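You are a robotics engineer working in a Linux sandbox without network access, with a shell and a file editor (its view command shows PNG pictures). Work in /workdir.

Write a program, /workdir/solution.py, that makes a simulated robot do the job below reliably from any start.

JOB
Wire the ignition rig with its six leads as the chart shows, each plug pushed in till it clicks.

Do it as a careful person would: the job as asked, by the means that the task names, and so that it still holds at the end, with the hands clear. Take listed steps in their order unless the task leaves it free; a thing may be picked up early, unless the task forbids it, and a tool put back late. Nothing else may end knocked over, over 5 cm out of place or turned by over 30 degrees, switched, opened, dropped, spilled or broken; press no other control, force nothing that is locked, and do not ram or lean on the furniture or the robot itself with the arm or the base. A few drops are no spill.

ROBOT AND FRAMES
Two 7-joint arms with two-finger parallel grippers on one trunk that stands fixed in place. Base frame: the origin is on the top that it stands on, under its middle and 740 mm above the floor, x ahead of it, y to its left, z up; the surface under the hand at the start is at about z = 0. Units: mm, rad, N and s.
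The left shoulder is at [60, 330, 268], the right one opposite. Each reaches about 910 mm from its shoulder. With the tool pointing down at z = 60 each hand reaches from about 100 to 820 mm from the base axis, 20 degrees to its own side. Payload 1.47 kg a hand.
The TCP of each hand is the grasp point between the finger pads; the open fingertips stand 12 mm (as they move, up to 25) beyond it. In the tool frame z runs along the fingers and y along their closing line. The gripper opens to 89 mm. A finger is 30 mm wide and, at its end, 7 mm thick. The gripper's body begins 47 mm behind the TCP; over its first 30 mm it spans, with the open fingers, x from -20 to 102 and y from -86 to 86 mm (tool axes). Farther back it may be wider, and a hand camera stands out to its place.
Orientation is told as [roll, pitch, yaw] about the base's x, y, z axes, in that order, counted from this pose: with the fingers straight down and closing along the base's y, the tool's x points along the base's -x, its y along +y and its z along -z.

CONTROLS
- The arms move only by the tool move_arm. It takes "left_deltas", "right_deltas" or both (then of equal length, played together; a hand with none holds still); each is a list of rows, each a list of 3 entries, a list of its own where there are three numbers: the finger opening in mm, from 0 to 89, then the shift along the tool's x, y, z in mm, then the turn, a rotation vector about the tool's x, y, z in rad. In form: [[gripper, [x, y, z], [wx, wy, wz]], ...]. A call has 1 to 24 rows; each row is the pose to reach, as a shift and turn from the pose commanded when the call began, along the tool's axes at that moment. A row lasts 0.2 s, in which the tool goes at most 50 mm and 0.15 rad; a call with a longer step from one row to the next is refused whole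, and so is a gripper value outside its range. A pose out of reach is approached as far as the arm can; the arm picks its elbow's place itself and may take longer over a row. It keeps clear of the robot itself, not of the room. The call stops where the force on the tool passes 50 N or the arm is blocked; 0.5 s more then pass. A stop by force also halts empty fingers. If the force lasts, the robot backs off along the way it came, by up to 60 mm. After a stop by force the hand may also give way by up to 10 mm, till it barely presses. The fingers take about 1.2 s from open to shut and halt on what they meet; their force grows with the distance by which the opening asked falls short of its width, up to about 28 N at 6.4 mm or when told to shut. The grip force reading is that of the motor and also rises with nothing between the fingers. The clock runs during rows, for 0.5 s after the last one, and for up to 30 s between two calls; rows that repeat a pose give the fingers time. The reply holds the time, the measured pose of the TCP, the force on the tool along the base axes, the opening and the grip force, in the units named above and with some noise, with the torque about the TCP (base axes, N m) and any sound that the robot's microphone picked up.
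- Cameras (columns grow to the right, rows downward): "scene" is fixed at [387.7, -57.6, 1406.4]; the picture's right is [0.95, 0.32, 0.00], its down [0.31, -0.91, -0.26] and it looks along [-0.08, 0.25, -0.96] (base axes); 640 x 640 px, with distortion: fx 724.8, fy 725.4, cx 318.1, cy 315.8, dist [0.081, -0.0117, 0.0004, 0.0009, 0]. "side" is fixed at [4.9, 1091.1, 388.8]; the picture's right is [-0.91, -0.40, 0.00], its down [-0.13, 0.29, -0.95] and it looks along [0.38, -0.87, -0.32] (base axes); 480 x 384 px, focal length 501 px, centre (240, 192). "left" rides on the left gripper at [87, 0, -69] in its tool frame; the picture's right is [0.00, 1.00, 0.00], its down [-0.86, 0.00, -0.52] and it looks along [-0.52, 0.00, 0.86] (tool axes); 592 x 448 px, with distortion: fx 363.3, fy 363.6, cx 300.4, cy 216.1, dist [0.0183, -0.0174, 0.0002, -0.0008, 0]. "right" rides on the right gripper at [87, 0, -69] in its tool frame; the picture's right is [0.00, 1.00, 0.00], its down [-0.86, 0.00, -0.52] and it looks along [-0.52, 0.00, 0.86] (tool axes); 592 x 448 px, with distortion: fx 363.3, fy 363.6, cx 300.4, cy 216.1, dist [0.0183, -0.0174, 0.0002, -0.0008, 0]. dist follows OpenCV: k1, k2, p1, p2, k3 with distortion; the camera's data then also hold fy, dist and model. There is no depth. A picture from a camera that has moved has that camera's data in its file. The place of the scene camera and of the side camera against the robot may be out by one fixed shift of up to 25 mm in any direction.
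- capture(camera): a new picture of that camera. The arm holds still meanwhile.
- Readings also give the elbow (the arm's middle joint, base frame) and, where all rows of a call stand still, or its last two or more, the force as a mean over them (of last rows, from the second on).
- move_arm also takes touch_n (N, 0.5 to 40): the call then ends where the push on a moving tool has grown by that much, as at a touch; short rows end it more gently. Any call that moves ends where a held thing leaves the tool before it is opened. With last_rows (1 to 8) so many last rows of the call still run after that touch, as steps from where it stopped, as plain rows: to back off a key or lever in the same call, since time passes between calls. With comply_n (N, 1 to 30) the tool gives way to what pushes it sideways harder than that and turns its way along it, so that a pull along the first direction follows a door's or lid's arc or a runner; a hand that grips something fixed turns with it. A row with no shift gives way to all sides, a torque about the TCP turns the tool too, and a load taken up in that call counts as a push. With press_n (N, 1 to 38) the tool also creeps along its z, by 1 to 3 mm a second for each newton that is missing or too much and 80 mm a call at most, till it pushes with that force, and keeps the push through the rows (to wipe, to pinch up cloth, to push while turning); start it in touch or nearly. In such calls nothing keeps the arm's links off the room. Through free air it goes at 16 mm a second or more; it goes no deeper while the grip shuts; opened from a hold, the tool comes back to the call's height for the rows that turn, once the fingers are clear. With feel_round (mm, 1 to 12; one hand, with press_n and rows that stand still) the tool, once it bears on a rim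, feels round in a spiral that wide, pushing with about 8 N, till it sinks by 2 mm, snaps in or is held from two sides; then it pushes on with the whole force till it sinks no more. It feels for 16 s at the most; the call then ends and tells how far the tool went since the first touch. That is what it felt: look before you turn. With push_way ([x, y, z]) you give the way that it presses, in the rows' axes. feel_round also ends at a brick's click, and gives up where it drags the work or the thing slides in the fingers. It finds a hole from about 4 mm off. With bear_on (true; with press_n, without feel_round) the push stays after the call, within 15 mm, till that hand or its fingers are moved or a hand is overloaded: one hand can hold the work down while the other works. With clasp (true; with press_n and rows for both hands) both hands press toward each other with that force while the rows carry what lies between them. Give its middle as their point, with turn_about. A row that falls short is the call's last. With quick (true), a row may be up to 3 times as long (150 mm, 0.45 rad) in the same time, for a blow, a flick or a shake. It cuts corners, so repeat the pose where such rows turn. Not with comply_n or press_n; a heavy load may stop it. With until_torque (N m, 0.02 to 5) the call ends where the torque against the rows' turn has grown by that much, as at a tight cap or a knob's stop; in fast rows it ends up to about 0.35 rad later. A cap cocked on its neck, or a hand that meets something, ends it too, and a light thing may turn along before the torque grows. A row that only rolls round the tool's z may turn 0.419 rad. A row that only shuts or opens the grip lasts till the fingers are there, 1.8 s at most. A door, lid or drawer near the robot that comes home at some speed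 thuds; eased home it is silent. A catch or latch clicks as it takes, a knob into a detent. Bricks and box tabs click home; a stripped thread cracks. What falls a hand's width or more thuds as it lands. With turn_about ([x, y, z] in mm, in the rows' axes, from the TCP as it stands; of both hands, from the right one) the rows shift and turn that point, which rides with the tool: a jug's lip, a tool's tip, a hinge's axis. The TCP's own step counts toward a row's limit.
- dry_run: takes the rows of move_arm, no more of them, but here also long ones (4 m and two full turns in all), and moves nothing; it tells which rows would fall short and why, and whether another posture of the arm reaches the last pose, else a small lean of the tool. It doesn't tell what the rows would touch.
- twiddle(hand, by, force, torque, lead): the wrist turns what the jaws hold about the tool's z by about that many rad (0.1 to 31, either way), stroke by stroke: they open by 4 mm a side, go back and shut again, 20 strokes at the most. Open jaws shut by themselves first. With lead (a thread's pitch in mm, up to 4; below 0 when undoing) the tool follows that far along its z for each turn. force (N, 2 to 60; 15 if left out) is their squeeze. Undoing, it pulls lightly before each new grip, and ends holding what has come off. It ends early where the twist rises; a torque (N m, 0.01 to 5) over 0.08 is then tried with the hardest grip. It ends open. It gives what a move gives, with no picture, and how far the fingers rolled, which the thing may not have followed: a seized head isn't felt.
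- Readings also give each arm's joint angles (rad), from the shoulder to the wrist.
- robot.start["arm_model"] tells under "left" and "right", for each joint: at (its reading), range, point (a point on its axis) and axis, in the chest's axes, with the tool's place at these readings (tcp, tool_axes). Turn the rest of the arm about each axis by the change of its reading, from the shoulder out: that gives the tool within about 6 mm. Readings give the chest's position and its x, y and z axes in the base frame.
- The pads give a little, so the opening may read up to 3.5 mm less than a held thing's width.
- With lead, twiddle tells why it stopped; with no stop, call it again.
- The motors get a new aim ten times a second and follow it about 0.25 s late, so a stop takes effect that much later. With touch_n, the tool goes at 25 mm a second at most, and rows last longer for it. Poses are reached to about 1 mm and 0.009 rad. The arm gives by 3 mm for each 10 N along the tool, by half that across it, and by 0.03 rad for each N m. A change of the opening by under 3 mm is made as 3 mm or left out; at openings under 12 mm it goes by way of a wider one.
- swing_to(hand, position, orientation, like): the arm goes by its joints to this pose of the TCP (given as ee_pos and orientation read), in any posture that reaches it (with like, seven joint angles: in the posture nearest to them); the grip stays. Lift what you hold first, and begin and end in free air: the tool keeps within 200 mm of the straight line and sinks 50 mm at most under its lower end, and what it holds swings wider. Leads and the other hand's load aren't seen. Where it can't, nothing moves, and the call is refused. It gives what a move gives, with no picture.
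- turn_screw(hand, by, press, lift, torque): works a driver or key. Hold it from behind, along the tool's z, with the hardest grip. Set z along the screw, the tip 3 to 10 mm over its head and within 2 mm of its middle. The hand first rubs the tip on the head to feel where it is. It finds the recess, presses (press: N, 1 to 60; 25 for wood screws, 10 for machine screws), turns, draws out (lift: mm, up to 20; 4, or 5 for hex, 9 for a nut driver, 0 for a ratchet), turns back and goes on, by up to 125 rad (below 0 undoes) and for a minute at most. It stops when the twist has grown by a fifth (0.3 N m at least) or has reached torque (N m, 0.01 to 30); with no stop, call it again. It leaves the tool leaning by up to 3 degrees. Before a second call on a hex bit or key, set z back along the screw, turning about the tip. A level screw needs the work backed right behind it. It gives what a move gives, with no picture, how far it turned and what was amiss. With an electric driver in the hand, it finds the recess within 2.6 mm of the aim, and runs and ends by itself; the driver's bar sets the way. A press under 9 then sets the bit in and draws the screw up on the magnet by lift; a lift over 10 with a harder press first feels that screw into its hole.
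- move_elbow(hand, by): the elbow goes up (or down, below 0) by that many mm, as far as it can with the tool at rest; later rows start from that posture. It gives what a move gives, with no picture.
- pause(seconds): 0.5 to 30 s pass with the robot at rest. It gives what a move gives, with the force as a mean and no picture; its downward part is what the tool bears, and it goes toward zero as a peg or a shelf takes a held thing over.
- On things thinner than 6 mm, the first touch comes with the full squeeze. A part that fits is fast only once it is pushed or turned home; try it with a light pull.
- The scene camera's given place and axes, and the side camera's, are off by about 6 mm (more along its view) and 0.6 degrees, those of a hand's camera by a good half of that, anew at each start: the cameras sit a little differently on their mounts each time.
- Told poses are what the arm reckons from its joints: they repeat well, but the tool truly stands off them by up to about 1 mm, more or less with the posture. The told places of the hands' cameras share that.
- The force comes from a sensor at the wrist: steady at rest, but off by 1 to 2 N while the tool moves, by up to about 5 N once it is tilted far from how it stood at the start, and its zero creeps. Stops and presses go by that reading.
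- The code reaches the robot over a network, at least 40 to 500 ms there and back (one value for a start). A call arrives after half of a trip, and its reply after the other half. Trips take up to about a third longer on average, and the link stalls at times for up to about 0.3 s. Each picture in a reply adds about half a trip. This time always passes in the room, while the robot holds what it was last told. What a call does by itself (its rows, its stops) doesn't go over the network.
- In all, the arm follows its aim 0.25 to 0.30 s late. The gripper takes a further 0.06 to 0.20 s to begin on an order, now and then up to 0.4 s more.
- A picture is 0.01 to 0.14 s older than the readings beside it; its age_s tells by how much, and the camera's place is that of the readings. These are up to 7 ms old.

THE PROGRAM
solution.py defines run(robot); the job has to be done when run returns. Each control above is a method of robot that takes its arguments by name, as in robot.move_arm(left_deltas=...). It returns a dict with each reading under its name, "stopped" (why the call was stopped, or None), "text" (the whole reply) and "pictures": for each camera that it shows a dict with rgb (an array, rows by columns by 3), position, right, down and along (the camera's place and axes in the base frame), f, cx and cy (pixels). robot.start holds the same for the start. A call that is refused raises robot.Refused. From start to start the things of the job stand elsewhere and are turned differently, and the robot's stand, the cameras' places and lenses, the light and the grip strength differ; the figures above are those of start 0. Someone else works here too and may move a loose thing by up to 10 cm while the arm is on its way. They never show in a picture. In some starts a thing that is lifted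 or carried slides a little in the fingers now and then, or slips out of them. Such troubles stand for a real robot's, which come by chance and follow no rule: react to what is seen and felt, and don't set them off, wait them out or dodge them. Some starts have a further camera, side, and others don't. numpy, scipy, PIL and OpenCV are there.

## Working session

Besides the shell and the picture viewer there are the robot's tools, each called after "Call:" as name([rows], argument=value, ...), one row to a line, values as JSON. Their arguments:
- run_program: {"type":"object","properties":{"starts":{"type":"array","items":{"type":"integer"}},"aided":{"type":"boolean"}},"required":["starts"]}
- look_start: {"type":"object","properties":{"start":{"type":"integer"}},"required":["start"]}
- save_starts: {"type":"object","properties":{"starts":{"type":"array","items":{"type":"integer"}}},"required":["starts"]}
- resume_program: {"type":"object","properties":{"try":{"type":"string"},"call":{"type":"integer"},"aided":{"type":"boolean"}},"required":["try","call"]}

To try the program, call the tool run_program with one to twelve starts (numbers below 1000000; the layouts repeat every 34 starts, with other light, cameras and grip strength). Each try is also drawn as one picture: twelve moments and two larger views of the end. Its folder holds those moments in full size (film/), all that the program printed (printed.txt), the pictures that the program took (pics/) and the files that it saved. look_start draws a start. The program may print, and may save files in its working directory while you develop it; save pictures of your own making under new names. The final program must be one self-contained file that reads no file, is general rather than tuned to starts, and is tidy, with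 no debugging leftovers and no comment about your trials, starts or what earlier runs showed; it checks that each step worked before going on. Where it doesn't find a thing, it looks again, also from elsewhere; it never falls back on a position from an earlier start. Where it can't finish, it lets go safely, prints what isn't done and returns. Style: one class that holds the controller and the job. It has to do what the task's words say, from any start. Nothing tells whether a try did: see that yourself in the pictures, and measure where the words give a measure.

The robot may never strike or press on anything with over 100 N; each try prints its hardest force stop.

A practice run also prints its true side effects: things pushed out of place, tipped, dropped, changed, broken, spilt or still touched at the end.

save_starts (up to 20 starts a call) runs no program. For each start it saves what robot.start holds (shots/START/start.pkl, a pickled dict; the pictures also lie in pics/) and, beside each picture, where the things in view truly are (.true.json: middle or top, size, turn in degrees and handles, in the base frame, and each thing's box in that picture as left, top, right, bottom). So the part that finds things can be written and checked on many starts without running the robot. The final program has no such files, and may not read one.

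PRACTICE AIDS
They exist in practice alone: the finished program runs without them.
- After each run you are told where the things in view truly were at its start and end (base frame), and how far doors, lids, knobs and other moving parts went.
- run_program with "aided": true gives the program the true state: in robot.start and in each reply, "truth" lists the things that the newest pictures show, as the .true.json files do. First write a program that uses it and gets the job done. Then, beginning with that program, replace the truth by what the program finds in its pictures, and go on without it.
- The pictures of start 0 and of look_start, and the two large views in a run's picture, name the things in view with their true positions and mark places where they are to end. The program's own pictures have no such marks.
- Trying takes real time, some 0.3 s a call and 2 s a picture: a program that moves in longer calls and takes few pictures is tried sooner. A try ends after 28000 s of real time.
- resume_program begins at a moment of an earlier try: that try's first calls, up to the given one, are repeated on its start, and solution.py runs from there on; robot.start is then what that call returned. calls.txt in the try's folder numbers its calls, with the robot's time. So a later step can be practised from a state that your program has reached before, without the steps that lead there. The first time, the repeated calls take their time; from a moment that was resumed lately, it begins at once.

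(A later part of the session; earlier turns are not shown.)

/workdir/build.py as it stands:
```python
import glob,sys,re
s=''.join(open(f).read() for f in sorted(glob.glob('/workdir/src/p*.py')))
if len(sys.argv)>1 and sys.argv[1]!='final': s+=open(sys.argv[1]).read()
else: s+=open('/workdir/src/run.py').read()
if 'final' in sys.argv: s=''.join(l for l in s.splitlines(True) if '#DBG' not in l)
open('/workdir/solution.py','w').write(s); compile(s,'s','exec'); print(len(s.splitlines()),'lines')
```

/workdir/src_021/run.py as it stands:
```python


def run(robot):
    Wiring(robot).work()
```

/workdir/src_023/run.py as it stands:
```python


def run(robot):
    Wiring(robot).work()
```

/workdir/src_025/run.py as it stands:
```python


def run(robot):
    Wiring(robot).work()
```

```bash
cd /workdir; cat src/p8_hand.py; grep -n "Refused" solution.py
```

```text
    # ------------------------------------------------- taking and plugging in

    def plug_in_hand(self, hand, hold):
        """The front and the frame of the held plug, as the hand stands now."""
        position, tool = self.pose(hand)
        frame = tool @ hold.tool.T
        return position - frame @ hold.tcp, frame

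    def goal_frame(self, plan, hold):
        """The held plug's frame at the plan's goal."""
        return self.tipped(hold.frame, plan.goal, plan.twist, 1.0)

    def get_ready(self, plans):
        """Takes a hand to the start of the best plan that the robot can follow, and returns that plan."""
        plans, trips = sorted(plans, key=lambda plan: plan.cost), 0
        while plans and trips < 6:
            hand, hold, q = plans[0].hand, plans[0].hold, plans[0].q
            alike = [plan for plan in plans if plan.hand == hand and plan.hold is hold and abs(plan.q - q).max() < 0.3]
            plans = [plan for plan in plans if not self.holds(alike, plan)]
            plan = alike[0]; self.note("plan", hand, plan.plug.colour, self.to_rig(plan.plug.front).round(), "to", plan.goal.socket or self.to_rig(plan.goal.front).round(), "slant %.0f lean %.0f twist %.0f back %.0f height %.0f cost %.1f (hold %.1f)" % (*np.degrees([hold.slant, np.arcsin(hold.frame[2, 2]), plan.twist]), hold.back, plan.goal.height, plan.cost, hold.cost), *["HOIST", self.to_rig(plan.goal.spot).round()] if plan.goal.detour else [])  #DBG
            if not self.use(hand) or not (self.calibrated(hand) or self.calibrate([hand])):
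                trips += 1
                continue
            if self.opening[hand] != hold.opening:
                self.grip(hand, hold.opening)
            arrived = self.travel(hand, q, self.approach(hold, 100))
            trips += 1 if arrived else 0.4
            for plan in alike if arrived else ():
                path = [self.approach(hold, distance) for distance in (50, 0, 40)]
                path += list(zip(*self.carry(hold, plan.goal, plan.twist, 12)))
                if self.in_reach(hand, path + list(zip(*self.visit(hold, plan.goal, plan.twist)))):
                    return plan
        return None

    def close_on(self, plan):
        """Goes down to a plug, looking at it again on the way, and shuts the fingers on it.

        Returns the hold as it came out, or None."""
        hand, plug, hold = plan.hand, plan.plug, plan.hold
        views = [self.capture(hand)]
        for distance in (45, 14):
            if self.move(hand, self.approach(hold, distance), step=15, touch_n=8):
                return None
            if not hold.on_cord:
                views.append(self.capture(hand))
                seen = self.settled(views, self.fit_plug(views, plug.colour, plug.front, plug.axis, trust=(3, 0.15)))
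                self.note("   seen", distance, (seen.front - plug.front) @ hold.frame, np.degrees(seen.axis @ hold.frame[:, 1:]), "support %.2f" % seen.support, seen.views, "pic", self.shots)  #DBG
                if seen.support < 0.45 or np.linalg.norm(seen.front - plan.plug.front) > 8:
                    return None
                plug, hold = seen, self.hold_on(seen, hold.slant, hold.frame[:, 1], hold.back)
        self.move(hand, self.approach(hold, 14))
        self.move(hand, self.approach(hold, 0), step=2.5, touch_n=5)
        self.note("   at plug", self.pose(hand)[0] - self.approach(hold, 0)[0], self.force(hand))  #DBG
        position = self.pose(hand)[0]
        if np.linalg.norm(position - self.approach(hold, 0)[0]) > 3:
            return None
        hold.tcp = (position - hold.front) @ hold.frame * [1, 1, 0]
        self.grip(hand, 0.0)
        self.note("   width", self.state[hand + "_gripper_width"], self.state[hand + "_grasp_force"])  #DBG
        square = hold.on_cord or self.state[hand + "_gripper_width"] > 2 * PLUG_RADIUS - 1
        return hold if square and self.gripping(hand, hold) else None

    def gripping(self, hand, hold):
        low, high = (1.5, 7) if hold.on_cord else (10.5, 15.5)
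        return low < self.state[hand + "_gripper_width"] < high

    def see_hold(self, hand, hold, colour):
        """A picture of the held plug, with how well it shows it and how far its pin's tip is from the reckoned place.

        If the plug has plainly slid in the fingers, the hold is set to match."""
        view, pin = self.capture(hand), PIN_LENGTH[colour]
        front, frame = self.plug_in_hand(hand, hold)
        # The width between the fingers tells whether they lie on flats or on corners of the plug.
        roll = np.pi / 8 - np.arccos(np.clip(self.state[hand + "_gripper_width"] / (2 * CORNER_RADIUS), 0.93, 1))
        axis, flat = frame[:, 0], self.turn(roll * frame[:, 0]) @ frame[:, 2]
        still = self.fit_plug([view], colour, front, axis, flat, (0.5, 0.02))
        slid = max((self.fit_plug([view], colour, front + slide * axis, axis, flat, (3, 0.2)) for slide in (0, 4, -4)),
                   key=lambda fit: fit.support - 0.02 * np.linalg.norm(fit.front - front))
        miss, slide = (fit.front - front + pin * (fit.axis - axis) for fit in (still, slid))
        T = [t for t in self.truth if "plug" in t["name"]]; c = front + frame[:, 0] * (PIN_LENGTH[colour] - BOOT_END) / 2; T = [t for t in T if np.linalg.norm(t["centre"] - c) < 15]  #DBG
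        self.note("   in hand", miss @ frame, "%.2f" % still.support, slide @ frame, np.degrees(slid.axis @ frame[:, 1:]).round(), "%.2f" % slid.support, self.state[hand + "_gripper_width"], "pic", self.shots, *[("truth", (t["centre"] - c) @ frame, t.get("tilt")) for t in T])  #DBG
        import pickle; pickle.dump((view.name, front, frame, colour, self.mount, self.rig, T), open("hand_%03d.pkl" % self.shots, "wb"))  #DBG
        view.miss, view.support = miss * (still.support > 0.5), max(still.support, slid.support)
        if slid.support > max(0.6, still.support + 0.03) and np.linalg.norm(slide) > 3.5:
            position, tool = self.pose(hand)
            frame = self.turn(np.cross(axis, slid.axis)) @ frame
            hold.tool, hold.tcp, view.miss = frame.T @ tool, (position - slid.front) @ frame, np.zeros(3)
            self.note("   SLID")  #DBG
        return view

    def sight_socket(self, views, socket):
        """A socket's mouth as the marks round it place it in these pictures."""
        marks = [mark for mark in self.rig_marks().values()
                 if np.hypot(*np.subtract(mark[0][:2], SOCKETS[socket])) < 70]
        found = [(view, self.from_rig(mark[0]), self.find_mark(view, mark, 4)) for view in views for mark in marks]
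        found = [sighting for sighting in found if sighting[2] is not None]

        def misses(shift):
            errors = [self.project(view, place + shift) - pixel for view, place, pixel in found]
            return np.concatenate(errors + [shift / 1.2])

        fit = least_squares(misses, np.zeros(3), loss="cauchy")
        self.note("   socket", fit.x, len(found))  #DBG
        return self.mouth(socket) + fit.x

    def rise(self, views, mouth, colour):
        """How high over a socket's mouth these pictures show a plug's body; nan if they can't tell."""
        views = [view for view in views if self.unit(self.placed(view)[0] - mouth)[2] < 0.85]
        if not views:
            return np.nan
        fits = [self.fit_plug(views, colour, mouth + height * UP, -UP, trust=(4, 0.02),
                              bounds=lambda front, axis: 3 * (front - mouth)[:2]) for height in (0, 3, 7, 12)]
        fit = max(fits, key=lambda fit: fit.support - 0.01 * abs(fit.front - mouth)[2])
        self.note("   rise", fit.front - mouth, "%.2f" % fit.support, fit.views, "pic", getattr(self, "shots", 0), [(t["centre"] - mouth).round(1) for t in getattr(self, "truth", []) if "plug" in t["name"] and np.linalg.norm((t["centre"] - mouth)[:2]) < 8])  #DBG
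        return fit.front[2] - mouth[2] if fit.support > 0.55 else np.nan

    def over(self, plan, hold, tips):
        """The hand's pose with the held plug upright and its pin's tip at this place, or at each of several."""
        return self.hand_at(hold, tips + PIN_LENGTH[plan.plug.colour] * UP, self.goal_frame(plan, hold))

    def room_at(self, plan, hold, tips):
        """Whether the upright plug, the hand and the arm have room with the pin's tip at each of these places."""
        hand, (positions, tool) = plan.hand, self.over(plan, hold, tips)
        tools = np.broadcast_to(tool, tips.shape + (3,))
        points, radii = solids = self.solids(plan.plug)
        cost = self.tightness(positions[..., None, :], tools[..., None, :, :], 2 * CORNER_RADIUS + 3, solids, ())
        beside = np.linalg.norm(points[:, :2] - tips[..., None, :2], axis=-1) - radii
        free = ((beside > CORNER_RADIUS + 2) | (points[:, 2] + radii < tips[..., None, 2] - 0.2)).all(-1)
        q, reached = self.follow(hand, np.tile(self.joints(hand), free.shape + (1,)), positions, tools, 6)
        reached &= (self.joint_room(hand, q) > 0.03) & (self.clearance(hand, q, LEAVE_OPEN) > 5)
        return free & np.isfinite(cost) & reached

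    def steer(self, plan, hold, *tips, touch_n):
        """Takes the upright plug's pin from one place to the next; returns why it stopped, or None."""
        return self.move(plan.hand, *(self.over(plan, hold, tip) for tip in tips), step=12, touch_n=touch_n)

    def lanes(self, plan, hold):
        """The straight ways low across the socket that leave room, as places of the pin's tip from the inner end to
        the outer. Most cords hang over the rig's middle, so the ways whose outer end is farthest from it come first."""
        mouth, lanes = self.mouth(plan.goal.socket), []
        outward = mouth - self.from_rig([-20, 0, 0])
        for angle in np.arctan2(outward[1], outward[0]) + np.radians(LANES):
            line = mouth + np.outer(np.arange(-18, 61, 6.0), self.heading(angle))
            tips = line[:, None] + np.outer([2, 4.5, 7], UP)
            free = self.room_at(plan, hold, tips)
            inner, outer = (np.logical_and.accumulate(part.any(1)).sum() for part in (free[2::-1], free[4:]))
            lanes.append((outer, tips[np.arange(len(tips)), free.argmax(1)][3 - inner:4 + outer]))
        wanted = min(max(outer for outer, _ in lanes), 6)
        return [lane for outer, lane in lanes if outer >= wanted]

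    def come_in(self, plan, hold, lane):
        """Brings the plug down at a lane's outer end and along the lane, so that it pushes aside the cords
        which hang over its socket instead of pressing them down. Returns a picture from the way."""
        mouth, top = self.mouth(plan.goal.socket), (plan.goal.height - PIN_LENGTH[plan.plug.colour] - MOUTH_Z) * UP
        inner, outer = (np.r_[tip[:2], mouth[2]] for tip in (lane[0], lane[-1]))
        self.note("   lane", (self.to_rig(inner) - self.to_rig(mouth))[:2].round(), (self.to_rig(outer) - self.to_rig(mouth))[:2].round())  #DBG
        stop = self.steer(plan, hold, outer + top, outer + 45 * UP, touch_n=6)
        view = self.see_hold(plan.hand, hold, plan.plug.colour)
        if stop or self.steer(plan, hold, outer + 8 * UP, mouth + 8 * UP, touch_n=5):
            self.note("   LANE BLOCKED")  #DBG
            self.level(plan, hold, mouth + top)
            self.steer(plan, hold, mouth + top, touch_n=6)
        else:
            self.steer(plan, hold, inner + 8 * UP, touch_n=4)
        return view

    def level(self, plan, hold, tip):
        """Lifts the plug straight up till its pin's tip is as high as this place."""
        self.shift(plan.hand, UP * (self.over(plan, hold, tip)[0] - self.aim[plan.hand][0]), step=10, touch_n=6)

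    def rake(self, plan, hold, lane):
        """Draws the pin along a lane, to take aside a cord that lies on the socket,
        and presses that down at the lane's outer end, so that it stays there."""
        dips = lane[-1] - np.outer([7, 14, 21, 28], UP)
        dips = dips[np.logical_and.accumulate(self.room_at(plan, hold, dips))]
        self.note("   RAKE", [(self.to_rig(tip) - self.to_rig(self.mouth(plan.goal.socket))).round() for tip in (lane[0], lane[-1])], len(dips))  #DBG
        self.steer(plan, hold, lane[0] + 18 * UP, lane[0], touch_n=5)
        self.steer(plan, hold, *lane, *dips, touch_n=4)
        self.level(plan, hold, self.mouth(plan.goal.socket) + 8 * UP)

    def press(self, hand, point, lowest, rest, limit, supple=False):
        """Pushes a point of the hand, given in the tool's frame, down in steps till a click, the height lowest
        or the force limit; returns the force at each step. Since a cocked pin jams, the hand yields sideways
        and, if it is to be supple, turns a little with the torque about that point."""
        pushes, turned, stop = [], np.zeros(3), None
        while True:
            (force, torque), (position, tool) = self.load(hand) - rest, self.pose(hand)
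            torque = (torque + np.cross(force, tool @ point) / 1000) * [1, 1, 0]
            pushes.append(force[2])
            self.note("   press", "%.1f" % ((position + tool @ point)[2] - lowest), force, (torque[:2] * 1000).round(), np.degrees(turned[:2]).round(1))  #DBG
            deep = (position + tool @ point)[2] < lowest
            if "snap" in self.heard or force[2] > limit or deep or stop or len(pushes) > 25:
                return np.array(pushes)
            spin = np.clip(turned + np.clip(0.35 * supple * torque, -0.03, 0.03), -0.07, 0.07) - turned
            cocked = force[2] > 12 and np.linalg.norm(spin) > 0.02
            step = np.r_[np.clip(0.1 * force[:2], -0.6, 0.6), -0.5 if cocked else -1.5]
            position, tool = self.aim[hand]
            pose = position + step + (tool - self.turn(spin) @ tool) @ point, self.turn(spin) @ tool
            stop, turned = self.play(hand, [pose] * (4 if supple else 1)), turned + spin

    def clicked_home(self, pushes):
        """Whether the plug clicked and gave way. With a cord under its face it may click, but stays hard."""
        return "snap" in self.heard and pushes[-1] < max(pushes[-2:][0] - 3, 12)

    def end_push(self, hand, pushes, rest):
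        """Takes the force off the plug. One that has clicked is first pushed the last bit of its way."""
        for _ in range(3 if self.clicked_home(pushes) else 0):
            if (self.force(hand) - rest[0])[2] < 12:
                self.shift(hand, -1.5 * UP)
                self.note("   on", self.pose(hand)[0][2], self.force(hand) - rest[0])  #DBG
        self.move(hand, self.pose(hand))

    def may_stay(self, socket, rise, last):
        """Whether a plug that stayed hard has clicked and is low enough. At the last try
        any click will do, but the plug is then marked as doubtful, for the inspection."""
        if "snap" in self.heard and last and not rise < HOME_WITHIN:
            self.doubtful.add(socket)
        return "snap" in self.heard and (last or rise < HOME_WITHIN)

    @staticmethod
    def pin_tip(plan, hold):
        """The tip of the held plug's pin in the tool's frame."""
        return ([PIN_LENGTH[plan.plug.colour], 0, 0] - hold.tcp) @ hold.tool

    def feel_hole(self, plan, hold, mouth):
        """Sets the pin down at one place after another till it sinks; returns the load at rest, or None."""
        hand, pin, frame = plan.hand, PIN_LENGTH[plan.plug.colour], self.goal_frame(plan, hold)

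        def depth():
            return pin + mouth[2] - self.plug_in_hand(hand, hold)[0][2]

        for offset in PROBES:
            place = mouth + frame[:, 1:] @ offset
            self.move(hand, self.over(plan, hold, place + 3.5 * UP))
            rest = self.load(hand)
            self.move(hand, self.over(plan, hold, place + (1 - pin) * UP), step=1, touch_n=7)
            self.note("   probe", offset, "depth %.1f" % depth(), (self.force(hand) - rest[0]) @ frame)  #DBG
            if 1.2 < depth() < 3.7:
                self.press(hand, self.pin_tip(plan, hold), mouth[2] - 3.7, rest, 11.5)
            if not self.gripping(hand, hold):
                break
            if depth() > 3.3 or "snap" in self.heard:
                return rest
            self.shift(hand, UP * (3.5 + depth()))
        return None

    def push_shoulder(self, plan, hold, front, rest):
        """Lets go of a plug that stands in its socket and pushes it till its front is at this place, with the
        fingers' corners on its shoulder, where they can't slide. Returns the force at each step."""
        hand, tool = plan.hand, self.goal_frame(plan, hold) @ hold.tool
        corner = np.array([np.sign(hold.slant) * FINGER_HALF, 0, FINGER_END])
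        home = front + BODY_LENGTH * UP - tool @ corner
        self.grip(hand, LEAVE_OPEN)
        self.move(hand, (home + 12 * UP, tool), step=6, touch_n=6)
        self.grip(hand, BOOT_OPEN)
        self.move(hand, (home, tool), step=1, touch_n=10)
        self.note("   shoulder at %.1f" % (self.pose(hand)[0] - home)[2], self.state[hand + "_gripper_width"], self.force(hand) - rest[0])  #DBG
        pushes = self.press(hand, corner, front[2] + BODY_LENGTH - 3, rest, 26)
        self.end_push(hand, pushes, rest)
        self.grip(hand, LEAVE_OPEN)
        return pushes

    def push_home(self, plan, hold, mouth, miss, rest, last):
        """Pushes the plug into the hole that its pin has found; tells whether it is home.
        If not, the hand holds it as before. Only a long pin gives torque enough to steer by."""
        hand, colour, pin = plan.hand, plan.plug.colour, PIN_LENGTH[plan.plug.colour]
        pushes = self.press(hand, self.pin_tip(plan, hold), (mouth - miss)[2] - pin - 1, rest, 20, supple=pin > 10)
        self.end_push(hand, pushes, rest)
        if self.clicked_home(pushes):
            return True
        rise = self.rise([self.capture(hand)], mouth, colour)
        if "snap" in self.heard:
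            return self.may_stay(plan.goal.socket, rise, last)
        offset, frame = self.plug_in_hand(hand, hold)[0] + miss - mouth, self.goal_frame(plan, hold)
        slid = rise > max(offset[2] + 2.5, CORD_UNDER)
        if not (HOME_WITHIN < rise < min(7.5, pin - 3.5) and (slid or last)):
            return False
        front = mouth - miss * [1, 1, 0] + frame[:, 2] * (offset @ frame[:, 2])
        if self.clicked_home(self.push_shoulder(plan, hold, front, rest)):
            return True
        rise = self.rise([self.capture(hand)], mouth, colour)
        if self.may_stay(plan.goal.socket, rise, last):
            return True
        self.move(hand, self.hand_at(hold, front + np.fmax(rise, 1) * UP, frame), step=4, touch_n=5)
        self.grip(hand, 0.0)
        return False

    def plug_in(self, plan, hold):
        """Takes the held plug down into its socket; tells whether it clicked home.

        A cord between the plug and the socket keeps it from going home. So a plug that won't
        is drawn out again, rakes the socket clear and is tried once more."""
        hand, colour, socket = plan.hand, plan.plug.colour, plan.goal.socket
        views, lost = [self.see_hold(hand, hold, colour)], 0
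        views.append(self.come_in(plan, hold, self.lanes(plan, hold)[0]))
        for turn in range(PUSHES):
            if turn:
                self.draw_out(hand, PIN_LENGTH[colour] + 15)
                lanes = self.lanes(plan, hold)
                self.rake(plan, hold, lanes[(turn - 1) * 2 % len(lanes)])
            place = self.mouth(socket) + 8 * UP
            self.steer(plan, hold, place, touch_n=6)
            astray = np.linalg.norm(self.pose(hand)[0] - self.over(plan, hold, place)[0]) > 6
            if astray or not self.gripping(hand, hold):
                break
            views.append(self.see_hold(hand, hold, colour))
            if turn and views[-1].support < 0.27:
                break
            mouth, miss, self.heard = self.sight_socket(views, socket), views[-1].miss, self.heard.replace("snap", "")
            rest = self.feel_hole(plan, hold, mouth - miss)
            if rest is not None and self.push_home(plan, hold, mouth, miss, rest, last=turn == PUSHES - 1):
                return True
            self.note("   AGAIN", "snap" in self.heard)  #DBG
            lost += rest is None
            if lost > 1 or not self.gripping(hand, hold):
                break
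        return False

    def draw_out(self, hand, height):
        """Lifts the held plug straight up. If it comes out of a socket, its pop is no cause for alarm."""
        heard = self.heard
        self.shift(hand, height * UP, step=5)
        self.heard = heard

    def lay_down(self, plan, hold):
        """Lowers the held plug to its new place on the table; tells whether it got there."""
        position, tool = self.hand_at(hold, plan.goal.front, self.goal_frame(plan, hold))
        if not self.move(plan.hand, (position + 12 * UP, tool), step=10, touch_n=6):
            self.move(plan.hand, (position, tool), step=3, touch_n=4)
        return self.pose(plan.hand)[0][2] < position[2] + 15

    def way_up(self, hand):
        """The poses that lift the hand clear. It turns its fingers down as far as it can: cords slide off them."""
        position, tool = self.aim[hand]
        tipping = self.unit(np.cross(tool[:, 2], -UP)) * np.arccos(np.clip(-tool[2, 2], -1, 1))
        heights = np.maximum(position[2] + np.array([20, 40, 60]), [115, 145, CLEAR_HEIGHT])
        for share in (0.9, 0.5, 0.0):
            tools = [tool] + 2 * [self.turn(share * tipping) @ tool]
            ends = [self.aim[hand]] + [(np.r_[position[:2], z], axes) for z, axes in zip(heights, tools)]
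            poses = [pose for start, end in zip(ends, ends[1:]) for pose in self.line(start, end, 10, 0.07)]
            positions, tools = map(np.array, zip(*poses))
            _, room, gap = self.rehearse(hand, self.joints(hand)[None], positions[None], tools[None], LEAVE_OPEN)
            if room[0] > 0.03 and gap[0] > 2:
                break
        return poses

    def withdraw(self, hand):
        """Opens the fingers and takes the hand back along them and then up.

        Where a cord has caught on the hand, it sinks, moves or turns aside and tries again."""
        if self.opening[hand] != LEAVE_OPEN:
            self.grip(hand, LEAVE_OPEN)
        self.shift(hand, -30 * self.aim[hand][1][:, 2], step=10, touch_n=6)
        stop, (position, tool) = self.play(hand, self.way_up(hand), touch_n=4), self.aim[hand]
        place, side = np.r_[position[:2], max(position[2] - 60, 115)], self.unit(tool[:, 1] * [1, 1, 0])
        for along, across, spin in ESCAPES:
            if stop in (None, "fell short"):
                return
            self.note("   CAUGHT", along, across, spin, self.aim[hand][0])  #DBG
            aside = place + along * np.cross(side, UP) + across * side
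            self.move(hand, (place, tool), (aside, self.turn(spin * UP) @ tool), step=10, touch_n=5)
            stop = self.play(hand, self.way_up(hand), touch_n=5)
        if stop:
            self.play(hand, self.way_up(hand))

    def haul(self, hand, poses, **options):
        """Takes the held plug through these poses, a few at a time, to see that the elbow stays off the room.
        Returns why it stopped, or None."""
        for first in range(0, len(poses), 4):
            stop = self.move(hand, *poses[first:first + 4], step=15, **options)
            self.note("   haul", self.joints(hand), "%.0f" % self.clearance(hand, self.joints(hand), LEAVE_OPEN))  #DBG
            if self.clearance(hand, self.joints(hand), LEAVE_OPEN) < 0:
                self.raise_elbow(hand)
            if stop:
                return stop
        return None

    def carry_out(self, plan):
        """Takes a plug to its goal, or else puts it back; returns the place to look at next."""
        hand, socket = plan.hand, plan.goal.socket
        hold = self.close_on(plan)
        if hold is None:
            self.failures.append(self.approach(plan.hold, 0))
            self.grip(hand, plan.hold.opening)
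            self.move(hand, self.approach(plan.hold, 45), step=10, touch_n=6)
            self.withdraw(hand)
            return plan.plug.front
        self.seated.pop(socket, None)
        self.doubtful.discard(socket)
        self.draw_out(hand, 20)
        way = [self.aim[hand], self.approach(hold, 40), *zip(*self.carry(hold, plan.goal, plan.twist, 12))]
        if plan.goal.detour and self.gripping(hand, hold):
            self.haul(hand, way[1:], touch_n=7)
        done = self.gripping(hand, hold) and not self.haul(hand, way[-1 if plan.goal.detour else 1:])
        done = done and self.gripping(hand, hold) and (self.plug_in if socket else self.lay_down)(plan, hold)
        self.note("RESULT", socket, bool(done), self.state[hand + "_gripper_width"])  #DBG
        if not done and self.gripping(hand, hold) and not self.opening[hand]:
            position, tool = self.aim[hand]
            self.failures.append((position, tool))
            here = np.argmin([np.linalg.norm(position - place) + 100 * np.linalg.norm(tool - axes)
                              for place, axes in way])
            self.shift(hand, UP * max(way[here][0][2] - position[2], 0), step=10)
            if not self.haul(hand, way[here::-1]):
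                self.move(hand, self.approach(hold, 2), step=5, touch_n=4)
        place, fellow = self.pose(hand)[0], self.fellow(plan.plug)
        self.withdraw(hand)
        moved = (plan.plug, fellow) if plan.goal.detour else (plan.plug,)
        self.loose = [plug for plug in self.loose if not self.holds(moved, plug)]
        if done and socket:
            self.seated[socket] = self.seat(plan.plug, socket)
        finished = done and socket and self.circuit[socket] in self.seated
        other = fellow.front if fellow and not finished else plan.plug.front
        return (place + (plan.goal.spot if plan.goal.detour else other)) / 2
957:        except self.robot.Refused as refusal:
```

```bash
cd /workdir; python build.py final; python lint.py | tail -5; cp -r src src_final1; cp solution.py solution_final1.py; wc -l solution.py; grep -c DBG solution.py
```

```text
2040 lines
undefined s top
undefined y top
undefined z top
undefined r top
long lines []
2040 solution.py
0
```

Call:
run_program(starts=[200,201,202,203,204,205,206,207,208,209,210,211])

```text
start 200: the program ran to its end; ended at 2069 s after 1001 calls; force stops 0; side effects: none; picture: runs/028_start200/film.png
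truly, at the start (base frame, mm): spark lead middle [696.0, 457.0, 2.0]; orange plug middle [616.0, 383.0, 7.0], turned -148.0 degrees; orange plug middle [650.0, 358.0, 7.0], turned -127.0 degrees; spark lead middle [772.0, 349.0, 2.0]; orange plug middle [671.0, 306.0, 7.0], turned -168.0 degrees; orange plug middle [695.0, 271.0, 7.0], turned -147.0 degrees; spark lead middle [122.0, -111.0, 2.0]; orange plug middle [213.0, -38.0, 7.0], turned -87.0 degrees; orange plug middle [219.0, -87.0, 7.0], turned -133.0 degrees; spark lead middle [201.0, -178.0, 2.0]; orange plug middle [302.0, -136.0, 7.0], turned 153.0 degrees; orange plug middle [311.0, -177.0, 7.0], turned 166.0 degrees; red lead middle [488.0, 540.0, 2.0]; red plug middle [453.0, 439.0, 7.0], turned -144.0 degrees; red plug middle [494.0, 433.0, 7.0], turned -102.0 degrees; blue lead middle [78.0, 119.0, 2.0]
truly, at the end (base frame, mm): spark lead middle [402.0, 158.0, 74.0]; orange plug middle [459.0, 177.0, 52.0], turned -124.0 degrees; orange plug middle [400.0, 226.0, 52.0], turned 38.0 degrees; spark lead middle [430.0, 256.0, 58.0]; orange plug middle [380.0, 206.0, 52.0], turned -92.0 degrees; orange plug middle [530.0, 248.0, 52.0], turned -107.0 degrees; spark lead middle [369.0, 179.0, 72.0]; orange plug middle [388.0, 107.0, 52.0], turned 175.0 degrees; orange plug middle [340.0, 166.0, 52.0], turned 57.0 degrees; spark lead middle [338.0, 106.0, 64.0]; orange plug middle [318.0, 36.0, 52.0], turned 29.0 degrees; orange plug middle [360.0, 186.0, 52.0], turned 87.0 degrees; red lead middle [486.0, 242.0, 128.0]; red plug middle [488.0, 300.0, 54.0], turned -118.0 degrees; red plug middle [420.0, 245.0, 54.0], turned -126.0 degrees; blue lead middle [283.0, 96.0, 53.0]

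start 201: the program ran to its end; ended at 1350 s after 729 calls; force stops 0; side effects: none; picture: runs/028_start201/film.png
truly, at the start (base frame, mm): spark lead middle [347.0, 628.0, 2.0]; orange plug middle [329.0, 520.0, 7.0], turned -110.0 degrees; orange plug middle [371.0, 521.0, 7.0], turned -89.0 degrees; spark lead middle [412.0, 619.0, 2.0]; orange plug middle [405.0, 510.0, 7.0], turned -104.0 degrees; orange plug middle [447.0, 515.0, 7.0], turned -84.0 degrees; spark lead middle [265.0, -119.0, 2.0]; orange plug middle [294.0, -14.0, 7.0], turned -125.0 degrees; orange plug middle [332.0, -33.0, 7.0], turned -119.0 degrees; spark lead middle [475.0, -69.0, 2.0]; orange plug middle [519.0, 31.0, 7.0], turned -150.0 degrees; orange plug middle [553.0, 7.0, 7.0], turned -122.0 degrees; red lead middle [211.0, 615.0, 2.0]; red plug middle [189.0, 511.0, 7.0], turned -136.0 degrees; red plug middle [231.0, 510.0, 7.0], turned -94.0 degrees; blue lead middle [195.0, -132.0, 3.0]
truly, at the end (base frame, mm): spark lead middle [324.0, 349.0, 89.0]; orange plug middle [273.0, 292.0, 52.0], turned 32.0 degrees; orange plug middle [349.0, 300.0, 52.0], turned -88.0 degrees; spark lead middle [287.0, 342.0, 60.0]; orange plug middle [349.0, 400.0, 52.0], turned 47.0 degrees; orange plug middle [273.0, 265.0, 52.0], turned -6.0 degrees; spark lead middle [314.0, 149.0, 74.0]; orange plug middle [273.0, 208.0, 52.0], turned 95.0 degrees; orange plug middle [349.0, 200.0, 52.0], turned -97.0 degrees; spark lead middle [271.0, 152.0, 67.0]; orange plug middle [349.0, 100.0, 52.0], turned 154.0 degrees; orange plug middle [273.0, 236.0, 52.0], turned 128.0 degrees; red lead middle [270.0, 350.0, 64.0]; red plug middle [273.0, 320.0, 54.0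], turned -66.0 degrees; red plug middle [282.0, 408.0, 54.0], turned 59.0 degrees; blue lead middle [318.0, 109.0, 85.0]

start 202: the program ran to its end; ended at 1625 s after 886 calls; force stops 0; side effects: none; picture: runs/028_start202/film.png
truly, at the start (base frame, mm): spark lead middle [341.0, 686.0, 3.0]; orange plug middle [307.0, 575.0, 7.0], turned -180.0 degrees; orange plug middle [348.0, 587.0, 7.0], turned -105.0 degrees; spark lead middle [401.0, 661.0, 4.0]; orange plug middle [398.0, 560.0, 7.0], turned -157.0 degrees; orange plug middle [440.0, 552.0, 7.0], turned 16.0 degrees; spark lead middle [304.0, -167.0, 2.0]; orange plug middle [336.0, -62.0, 7.0], turned -143.0 degrees; orange plug middle [373.0, -82.0, 7.0], turned -116.0 degrees; spark lead middle [534.0, -77.0, 2.0]; orange plug middle [480.0, 18.0, 7.0], turned -96.0 degrees; orange plug middle [519.0, 31.0, 7.0], turned -69.0 degrees; red lead middle [189.0, 608.0, 2.0]; red plug middle [207.0, 503.0, 7.0], turned -115.0 degrees; red plug middle [246.0, 518.0, 7.0], turned -73.0 degrees; blue lead middle [199.0, -103.0, 2.0]
truly, at the end (base frame, mm): spark lead middle [306.0, 258.0, 61.0]; orange plug middle [349.0, 300.0, 52.0], turned -18.0 degrees; orange plug middle [273.0, 292.0, 52.0], turned -60.0 degrees; spark lead middle [284.0, 341.0, 72.0]; orange plug middle [349.0, 400.0, 52.0], turned -72.0 degrees; orange plug middle [273.0, 264.0, 52.0], turned -11.0 degrees; spark lead middle [283.0, 160.0, 62.0]; orange plug middle [273.0, 236.0, 52.0], turned -90.0 degrees; orange plug middle [349.0, 100.0, 52.0], turned -159.0 degrees; spark lead middle [332.0, 156.0, 79.0]; orange plug middle [349.0, 200.0, 52.0], turned 29.0 degrees; orange plug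 middle [273.0, 208.0, 52.0], turned 54.0 degrees; red lead middle [251.0, 356.0, 57.0]; red plug middle [273.0, 319.0, 54.0], turned -106.0 degrees; red plug middle [282.0, 408.0, 54.0], turned 89.0 degrees; blue lead middle [306.0, 121.0, 70.0]

start 203: the program ran to its end; ended at 2710 s after 1507 calls; force stops 0; side effects: none; picture: runs/028_start203/film.png
truly, at the start (base frame, mm): spark lead middle [203.0, 176.0, 2.0]; orange plug middle [201.0, 67.0, 7.0], turned -101.0 degrees; orange plug middle [243.0, 74.0, 7.0], turned -81.0 degrees; spark lead middle [275.0, 256.0, 2.0]; orange plug middle [335.0, 165.0, 7.0], turned -67.0 degrees; orange plug middle [365.0, 194.0, 7.0], turned -47.0 degrees; spark lead middle [641.0, -435.0, 2.0]; orange plug middle [576.0, -347.0, 7.0], turned -88.0 degrees; orange plug middle [614.0, -329.0, 7.0], turned -86.0 degrees; spark lead middle [793.0, -327.0, 2.0]; orange plug middle [685.0, -307.0, 7.0], turned -46.0 degrees; orange plug middle [700.0, -268.0, 7.0], turned -19.0 degrees; red lead middle [95.0, -43.0, 2.0]; red plug middle [117.0, -148.0, 7.0], turned -112.0 degrees; red plug middle [155.0, -131.0, 7.0], turned -71.0 degrees; blue lead middle [609.0, -500.0, 3.0]
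truly, at the end (base frame, mm): spark lead middle [365.0, -164.0, 84.0]; orange plug middle [388.0, -107.0, 52.0], turned -61.0 degrees; orange plug middle [340.0, -166.0, 52.0], turned -101.0 degrees; spark lead middle [374.0, -127.0, 72.0]; orange plug middle [360.0, -186.0, 52.0], turned 15.0 degrees; orange plug middle [318.0, -36.0, 52.0], turned 159.0 degrees; spark lead middle [389.0, -222.0, 61.0]; orange plug middle [459.0, -178.0, 52.0], turned -155.0 degrees; orange plug middle [400.0, -226.0, 52.0], turned 27.0 degrees; spark lead middle [424.0, -250.0, 62.0]; orange plug middle [380.0, -206.0, 52.0], turned -105.0 degrees; orange plug middle [530.0, -248.0, 52.0], turned 162.0 degrees; red lead middle [276.0, -119.0, 56.0]; red plug middle [321.0, -146.0, 54.0], turned 146.0 degrees; red plug middle [265.0, -78.0, 54.0], turned -28.0 degrees; blue lead middle [434.0, -299.0, 54.0]

start 204: the program ran to its end; ended at 1760 s after 983 calls; force stops 0; side effects: none; picture: runs/028_start204/film.png
truly, at the start (base frame, mm): spark lead middle [307.0, 634.0, 3.0]; orange plug middle [310.0, 516.0, 7.0], turned -62.0 degrees; orange plug middle [347.0, 545.0, 7.0], turned -13.0 degrees; spark lead middle [452.0, 676.0, 2.0]; orange plug middle [405.0, 577.0, 7.0], turned -126.0 degrees; orange plug middle [446.0, 567.0, 7.0], turned -105.0 degrees; spark lead middle [351.0, -170.0, 2.0]; orange plug middle [313.0, -68.0, 7.0], turned -106.0 degrees; orange plug middle [355.0, -61.0, 7.0], turned -78.0 degrees; spark lead middle [499.0, -118.0, 2.0]; orange plug middle [524.0, -11.0, 7.0], turned -139.0 degrees; orange plug middle [562.0, -29.0, 7.0], turned -112.0 degrees; red lead middle [270.0, 638.0, 4.0]; red plug middle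 [198.0, 575.0, 7.0], turned -34.0 degrees; red plug middle [238.0, 522.0, 7.0], turned -16.0 degrees; blue lead middle [209.0, -119.0, 2.0]
truly, at the end (base frame, mm): spark lead middle [278.0, 366.0, 68.0]; orange plug middle [273.0, 264.0, 52.0], turned -52.0 degrees; orange plug middle [349.0, 400.0, 52.0], turned -66.0 degrees; spark lead middle [316.0, 343.0, 58.0]; orange plug middle [273.0, 292.0, 52.0], turned -167.0 degrees; orange plug middle [349.0, 300.0, 52.0], turned -104.0 degrees; spark lead middle [287.0, 243.0, 94.0]; orange plug middle [349.0, 200.0, 52.0], turned -142.0 degrees; orange plug middle [273.0, 208.0, 52.0], turned 106.0 degrees; spark lead middle [292.0, 157.0, 62.0]; orange plug middle [273.0, 236.0, 52.0], turned -52.0 degrees; orange plug middle [349.0, 100.0, 52.0], turned -76.0 degrees; red lead middle [320.0, 379.0, 84.0]; red plug middle [282.0, 407.0, 54.0], turned -96.0 degrees; red plug middle [273.0, 320.0, 54.0], turned -155.0 degrees; blue lead middle [266.0, 152.0, 62.0]

start 205: the program ran to its end; ended at 1731 s after 912 calls; force stops 0; side effects: none; picture: runs/028_start205/film.png
truly, at the start (base frame, mm): spark lead middle [321.0, 653.0, 2.0]; orange plug middle [322.0, 544.0, 7.0], turned -100.0 degrees; orange plug middle [363.0, 552.0, 7.0], turned -79.0 degrees; spark lead middle [449.0, 629.0, 2.0]; orange plug middle [415.0, 525.0, 7.0], turned -119.0 degrees; orange plug middle [457.0, 520.0, 7.0], turned -98.0 degrees; spark lead middle [336.0, -137.0, 2.0]; orange plug middle [327.0, -28.0, 7.0], turned -122.0 degrees; orange plug middle [369.0, -33.0, 7.0], turned -94.0 degrees; spark lead middle [512.0, -126.0, 2.0]; orange plug middle [513.0, -17.0, 7.0], turned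 -127.0 degrees; orange plug middle [555.0, -26.0, 7.0], turned -100.0 degrees; red lead middle [132.0, 612.0, 2.0]; red plug middle [156.0, 508.0, 7.0], turned -111.0 degrees; red plug middle [194.0, 525.0, 7.0], turned -69.0 degrees; blue lead middle [189.0, -91.0, 2.0]
truly, at the end (base frame, mm): spark lead middle [299.0, 297.0, 91.0]; orange plug middle [273.0, 264.0, 53.0], turned 175.0 degrees; orange plug middle [349.0, 400.0, 52.0], turned -78.0 degrees; spark lead middle [309.0, 253.0, 63.0]; orange plug middle [273.0, 292.0, 52.0], turned -64.0 degrees; orange plug middle [349.0, 300.0, 52.0], turned -96.0 degrees; spark lead middle [285.0, 248.0, 78.0]; orange plug middle [273.0, 208.0, 52.0], turned -122.0 degrees; orange plug middle [349.0, 200.0, 52.0], turned -147.0 degrees; spark lead middle [281.0, 155.0, 97.0]; orange plug middle [349.0, 100.0, 52.0], turned -144.0 degrees; orange plug middle [273.0, 236.0, 52.0], turned 129.0 degrees; red lead middle [245.0, 349.0, 53.0]; red plug middle [273.0, 320.0, 54.0], turned -37.0 degrees; red plug middle [282.0, 408.0, 54.0], turned 64.0 degrees; blue lead middle [267.0, 91.0, 83.0]

start 206: the program ran to its end; ended at 1525 s after 856 calls; force stops 0; side effects: none; picture: runs/028_start206/film.png
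truly, at the start (base frame, mm): spark lead middle [351.0, 637.0, 2.0]; orange plug middle [331.0, 529.0, 7.0], turned -111.0 degrees; orange plug middle [373.0, 530.0, 7.0], turned -90.0 degrees; spark lead middle [425.0, 683.0, 2.0]; orange plug middle [414.0, 575.0, 7.0], turned -107.0 degrees; orange plug middle [456.0, 578.0, 7.0], turned -86.0 degrees; spark lead middle [286.0, -166.0, 2.0]; orange plug middle [322.0, -63.0, 7.0], turned -145.0 degrees; orange plug middle [359.0, -85.0, 7.0], turned -118.0 degrees; spark lead middle [517.0, -157.0, 2.0]; orange plug middle [465.0, -61.0, 7.0], turned -98.0 degrees; orange plug middle [505.0, -49.0, 7.0], turned -70.0 degrees; red lead middle [149.0, 596.0, 2.0]; red plug middle [177.0, 493.0, 7.0], turned -109.0 degrees; red plug middle [214.0, 512.0, 7.0], turned -67.0 degrees; blue lead middle [209.0, -147.0, 2.0]
truly, at the end (base frame, mm): spark lead middle [323.0, 346.0, 70.0]; orange plug middle [273.0, 292.0, 52.0], turned 82.0 degrees; orange plug middle [349.0, 300.0, 52.0], turned -89.0 degrees; spark lead middle [328.0, 277.0, 84.0]; orange plug middle [273.0, 264.0, 52.0], turned -139.0 degrees; orange plug middle [349.0, 400.0, 52.0], turned -75.0 degrees; spark lead middle [339.0, 206.0, 89.0]; orange plug middle [273.0, 236.0, 52.0], turned -54.0 degrees; orange plug middle [349.0, 100.0, 52.0], turned -82.0 degrees; spark lead middle [330.0, 188.0, 52.0]; orange plug middle [349.0, 200.0, 52.0], turned 24.0 degrees; orange plug middle [273.0, 208.0, 52.0], turned -84.0 degrees; red lead middle [260.0, 326.0, 66.0]; red plug middle [273.0, 320.0, 54.0], turned -1.0 degrees; red plug middle [282.0, 408.0, 54.0], turned -20.0 degrees; blue lead middle [325.0, 124.0, 101.0]

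start 207: the program ran to its end; ended at 1404 s after 743 calls; force stops 0; side effects: blue lead is still touched; picture: runs/028_start207/film.png
truly, at the start (base frame, mm): spark lead middle [695.0, 436.0, 2.0]; orange plug middle [619.0, 358.0, 7.0], turned -145.0 degrees; orange plug middle [654.0, 335.0, 7.0], turned -124.0 degrees; spark lead middle [749.0, 331.0, 2.0]; orange plug middle [671.0, 255.0, 7.0], turned -147.0 degrees; orange plug middle [705.0, 231.0, 7.0], turned -126.0 degrees; spark lead middle [108.0, -101.0, 3.0]; orange plug middle [200.0, -43.0, 7.0], turned -169.0 degrees; orange plug middle [215.0, -82.0, 7.0], turned 154.0 degrees; spark lead middle [409.0, -251.0, 2.0]; orange plug middle [407.0, -141.0, 7.0], turned -125.0 degrees; orange plug middle [448.0, -149.0, 7.0], turned -97.0 degrees; red lead middle [614.0, 464.0, 2.0]; red plug middle [536.0, 391.0, 7.0], turned -171.0 degrees; red plug middle [570.0, 367.0, 7.0], turned -129.0 degrees; blue lead middle [98.0, -44.0, 3.0]
truly, at the end (base frame, mm): spark lead middle [393.0, 162.0, 73.0]; orange plug middle [459.0, 177.0, 52.0], turned -122.0 degrees; orange plug middle [400.0, 225.0, 52.0], turned 28.0 degrees; spark lead middle [447.0, 242.0, 62.0]; orange plug middle [530.0, 248.0, 52.0], turned 65.0 degrees; orange plug middle [380.0, 205.0, 52.0], turned -61.0 degrees; spark lead middle [327.0, 151.0, 56.0]; orange plug middle [340.0, 166.0, 52.0], turned 96.0 degrees; orange plug middle [388.0, 107.0, 52.0], turned 161.0 degrees; spark lead middle [371.0, 108.0, 75.0]; orange plug middle [317.0, 36.0, 52.0], turned 19.0 degrees; orange plug middle [360.0, 186.0, 52.0], turned 90.0 degrees; red lead middle [486.0, 235.0, 116.0]; red plug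 middle [488.0, 301.0, 54.0], turned -125.0 degrees; red plug middle [419.0, 246.0, 54.0], turned -119.0 degrees; blue lead middle [45.0, -45.0, 9.0]
Not done: the blue lead from switch to SW.

start 208: the program ran to its end; ended at 1983 s after 1249 calls; force stops 0; side effects: none; picture: runs/028_start208/film.png
truly, at the start (base frame, mm): spark lead middle [683.0, 409.0, 2.0]; orange plug middle [599.0, 338.0, 7.0], turned -151.0 degrees; orange plug middle [632.0, 312.0, 7.0], turned -130.0 degrees; spark lead middle [761.0, 336.0, 2.0]; orange plug middle [668.0, 280.0, 7.0], turned -160.0 degrees; orange plug middle [696.0, 248.0, 7.0], turned -139.0 degrees; spark lead middle [190.0, -137.0, 2.0]; orange plug middle [224.0, -33.0, 7.0], turned -144.0 degrees; orange plug middle [261.0, -53.0, 7.0], turned -116.0 degrees; spark lead middle [253.0, -192.0, 2.0]; orange plug middle [296.0, -92.0, 7.0], turned -149.0 degrees; orange plug middle [331.0, -116.0, 7.0], turned -122.0 degrees; red lead middle [547.0, 532.0, 2.0]; red plug middle [467.0, 461.0, 7.0], turned -173.0 degrees; red plug middle [500.0, 436.0, 7.0], turned -131.0 degrees; blue lead middle [131.0, 53.0, 2.0]
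truly, at the end (base frame, mm): spark lead middle [411.0, 221.0, 151.0]; orange plug middle [399.0, 226.0, 52.0], turned -42.0 degrees; orange plug middle [459.0, 178.0, 52.0], turned -128.0 degrees; spark lead middle [472.0, 188.0, 72.0]; orange plug middle [529.0, 248.0, 52.0], turned 93.0 degrees; orange plug middle [380.0, 206.0, 52.0], turned -51.0 degrees; spark lead middle [370.0, 103.0, 62.0]; orange plug middle [388.0, 107.0, 52.0], turned 60.0 degrees; orange plug middle [340.0, 166.0, 52.0], turned -180.0 degrees; spark lead middle [319.0, 111.0, 56.0]; orange plug middle [318.0, 36.0, 52.0], turned 28.0 degrees; orange plug middle [360.0, 186.0, 52.0], turned 85.0 degrees; red lead middle [453.0, 315.0, 59.0]; red plug middle [419.0, 245.0, 54.0], turned 71.0 degrees; red plug middle [488.0, 301.0, 54.0], turned -57.0 degrees; blue lead middle [327.0, 93.0, 61.0]

start 209: the program ran to its end; ended at 1667 s after 923 calls; force stops 0; side effects: none; picture: runs/028_start209/film.png
truly, at the start (base frame, mm): spark lead middle [653.0, 426.0, 2.0]; orange plug middle [591.0, 337.0, 7.0], turned -135.0 degrees; orange plug middle [629.0, 320.0, 7.0], turned -115.0 degrees; spark lead middle [766.0, 304.0, 2.0]; orange plug middle [664.0, 265.0, 7.0], turned -170.0 degrees; orange plug middle [686.0, 229.0, 7.0], turned -149.0 degrees; spark lead middle [159.0, -180.0, 4.0]; orange plug middle [188.0, -72.0, 7.0], turned -26.0 degrees; orange plug middle [226.0, -95.0, 7.0], turned -118.0 degrees; spark lead middle [201.0, -179.0, 2.0]; orange plug middle [275.0, -98.0, 7.0], turned -160.0 degrees; orange plug middle [299.0, -133.0, 7.0], turned -151.0 degrees; red lead middle [492.0, 476.0, 2.0]; red plug middle [400.0, 421.0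, 7.0], turned 177.0 degrees; red plug middle [429.0, 390.0, 7.0], turned -141.0 degrees; blue lead middle [112.0, 62.0, 2.0]
truly, at the end (base frame, mm): spark lead middle [391.0, 175.0, 61.0]; orange plug middle [459.0, 177.0, 52.0], turned -123.0 degrees; orange plug middle [399.0, 225.0, 52.0], turned 26.0 degrees; spark lead middle [437.0, 257.0, 52.0]; orange plug middle [380.0, 206.0, 52.0], turned -90.0 degrees; orange plug middle [530.0, 248.0, 52.0], turned -115.0 degrees; spark lead middle [354.0, 108.0, 57.0]; orange plug middle [340.0, 166.0, 52.0], turned 142.0 degrees; orange plug middle [388.0, 107.0, 52.0], turned -65.0 degrees; spark lead middle [383.0, 95.0, 101.0]; orange plug middle [318.0, 36.0, 52.0], turned 66.0 degrees; orange plug middle [360.0, 186.0, 52.0], turned -96.0 degrees; red lead middle [475.0, 265.0, 145.0]; red plug middle [488.0, 301.0, 54.0], turned -117.0 degrees; red plug middle [419.0, 245.0, 54.0], turned -154.0 degrees; blue lead middle [320.0, 94.0, 61.0]

start 210: the program ran to its end; ended at 2041 s after 1230 calls; force stops 0; side effects: none; picture: runs/028_start210/film.png
truly, at the start (base frame, mm): spark lead middle [109.0, 142.0, 2.0]; orange plug middle [183.0, 64.0, 7.0], turned -60.0 degrees; orange plug middle [201.0, 83.0, 7.0], turned 5.0 degrees; spark lead middle [196.0, 194.0, 2.0]; orange plug middle [263.0, 107.0, 7.0], turned -63.0 degrees; orange plug middle [290.0, 139.0, 7.0], turned -42.0 degrees; spark lead middle [666.0, -432.0, 2.0]; orange plug middle [606.0, -340.0, 7.0], turned -93.0 degrees; orange plug middle [645.0, -325.0, 7.0], turned -65.0 degrees; spark lead middle [798.0, -293.0, 2.0]; orange plug middle [712.0, -225.0, 7.0], turned -74.0 degrees; orange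 plug middle [744.0, -198.0, 7.0], turned -47.0 degrees; red lead middle [101.0, 47.0, 2.0]; red plug middle [124.0, -59.0, 7.0], turned -113.0 degrees; red plug middle [161.0, -40.0, 7.0], turned -84.0 degrees; blue lead middle [570.0, -558.0, 2.0]
truly, at the end (base frame, mm): spark lead middle [313.0, -137.0, 71.0]; orange plug middle [388.0, -107.0, 52.0], turned -47.0 degrees; orange plug middle [340.0, -166.0, 52.0], turned -23.0 degrees; spark lead middle [441.0, -178.0, 104.0]; orange plug middle [379.0, -206.0, 52.0], turned -120.0 degrees; orange plug middle [530.0, -248.0, 52.0], turned 135.0 degrees; spark lead middle [316.0, -116.0, 65.0]; orange plug middle [318.0, -36.0, 52.0], turned -59.0 degrees; orange plug middle [360.0, -186.0, 52.0], turned 43.0 degrees; spark lead middle [440.0, -228.0, 55.0]; orange plug middle [459.0, -177.0, 52.0], turned 83.0 degrees; orange plug middle [400.0, -225.0, 52.0], turned 101.0 degrees; red lead middle [265.0, -143.0, 61.0]; red plug middle [320.0, -147.0, 54.0], turned 78.0 degrees; red plug middle [265.0, -78.0, 54.0], turned 104.0 degrees; blue lead middle [465.0, -272.0, 149.0]

start 211: the program ran to its end; ended at 2104 s after 1022 calls; force stops 0; side effects: none; picture: runs/028_start211/film.png
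truly, at the start (base frame, mm): spark lead middle [711.0, 417.0, 2.0]; orange plug middle [620.0, 357.0, 7.0], turned -157.0 degrees; orange plug middle [650.0, 327.0, 7.0], turned -136.0 degrees; spark lead middle [807.0, 295.0, 2.0]; orange plug middle [732.0, 216.0, 7.0], turned -144.0 degrees; orange plug middle [767.0, 194.0, 7.0], turned -123.0 degrees; spark lead middle [112.0, -114.0, 2.0]; orange plug middle [157.0, -14.0, 7.0], turned -150.0 degrees; orange plug middle [191.0, -39.0, 7.0], turned -123.0 degrees; spark lead middle [226.0, -241.0, 2.0]; orange plug middle [266.0, -139.0, 7.0], turned -148.0 degrees; orange plug middle [302.0, -162.0, 7.0], turned -120.0 degrees; red lead middle [551.0, 475.0, 2.0]; red plug middle [450.0, 442.0, 7.0], turned 164.0 degrees; red plug middle [471.0, 405.0, 7.0], turned -154.0 degrees; blue lead middle [22.0, 87.0, 2.0]
truly, at the end (base frame, mm): spark lead middle [481.0, 225.0, 75.0]; orange plug middle [400.0, 225.0, 52.0], turned 51.0 degrees; orange plug middle [459.0, 177.0, 52.0], turned -144.0 degrees; spark lead middle [470.0, 192.0, 72.0]; orange plug middle [530.0, 248.0, 52.0], turned 102.0 degrees; orange plug middle [380.0, 206.0, 52.0], turned -9.0 degrees; spark lead middle [368.0, 130.0, 57.0]; orange plug middle [340.0, 166.0, 52.0], turned 101.0 degrees; orange plug middle [388.0, 107.0, 52.0], turned 54.0 degrees; spark lead middle [324.0, 128.0, 63.0]; orange plug middle [360.0, 186.0, 52.0], turned 88.0 degrees; orange plug middle [318.0, 36.0, 52.0], turned -45.0 degrees; red lead middle [490.0, 241.0, 123.0]; red plug middle [488.0, 301.0, 54.0], turned -120.0 degrees; red plug middle [419.0, 245.0, 54.0], turned -113.0 degrees; blue lead middle [312.0, 75.0, 99.0]
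```

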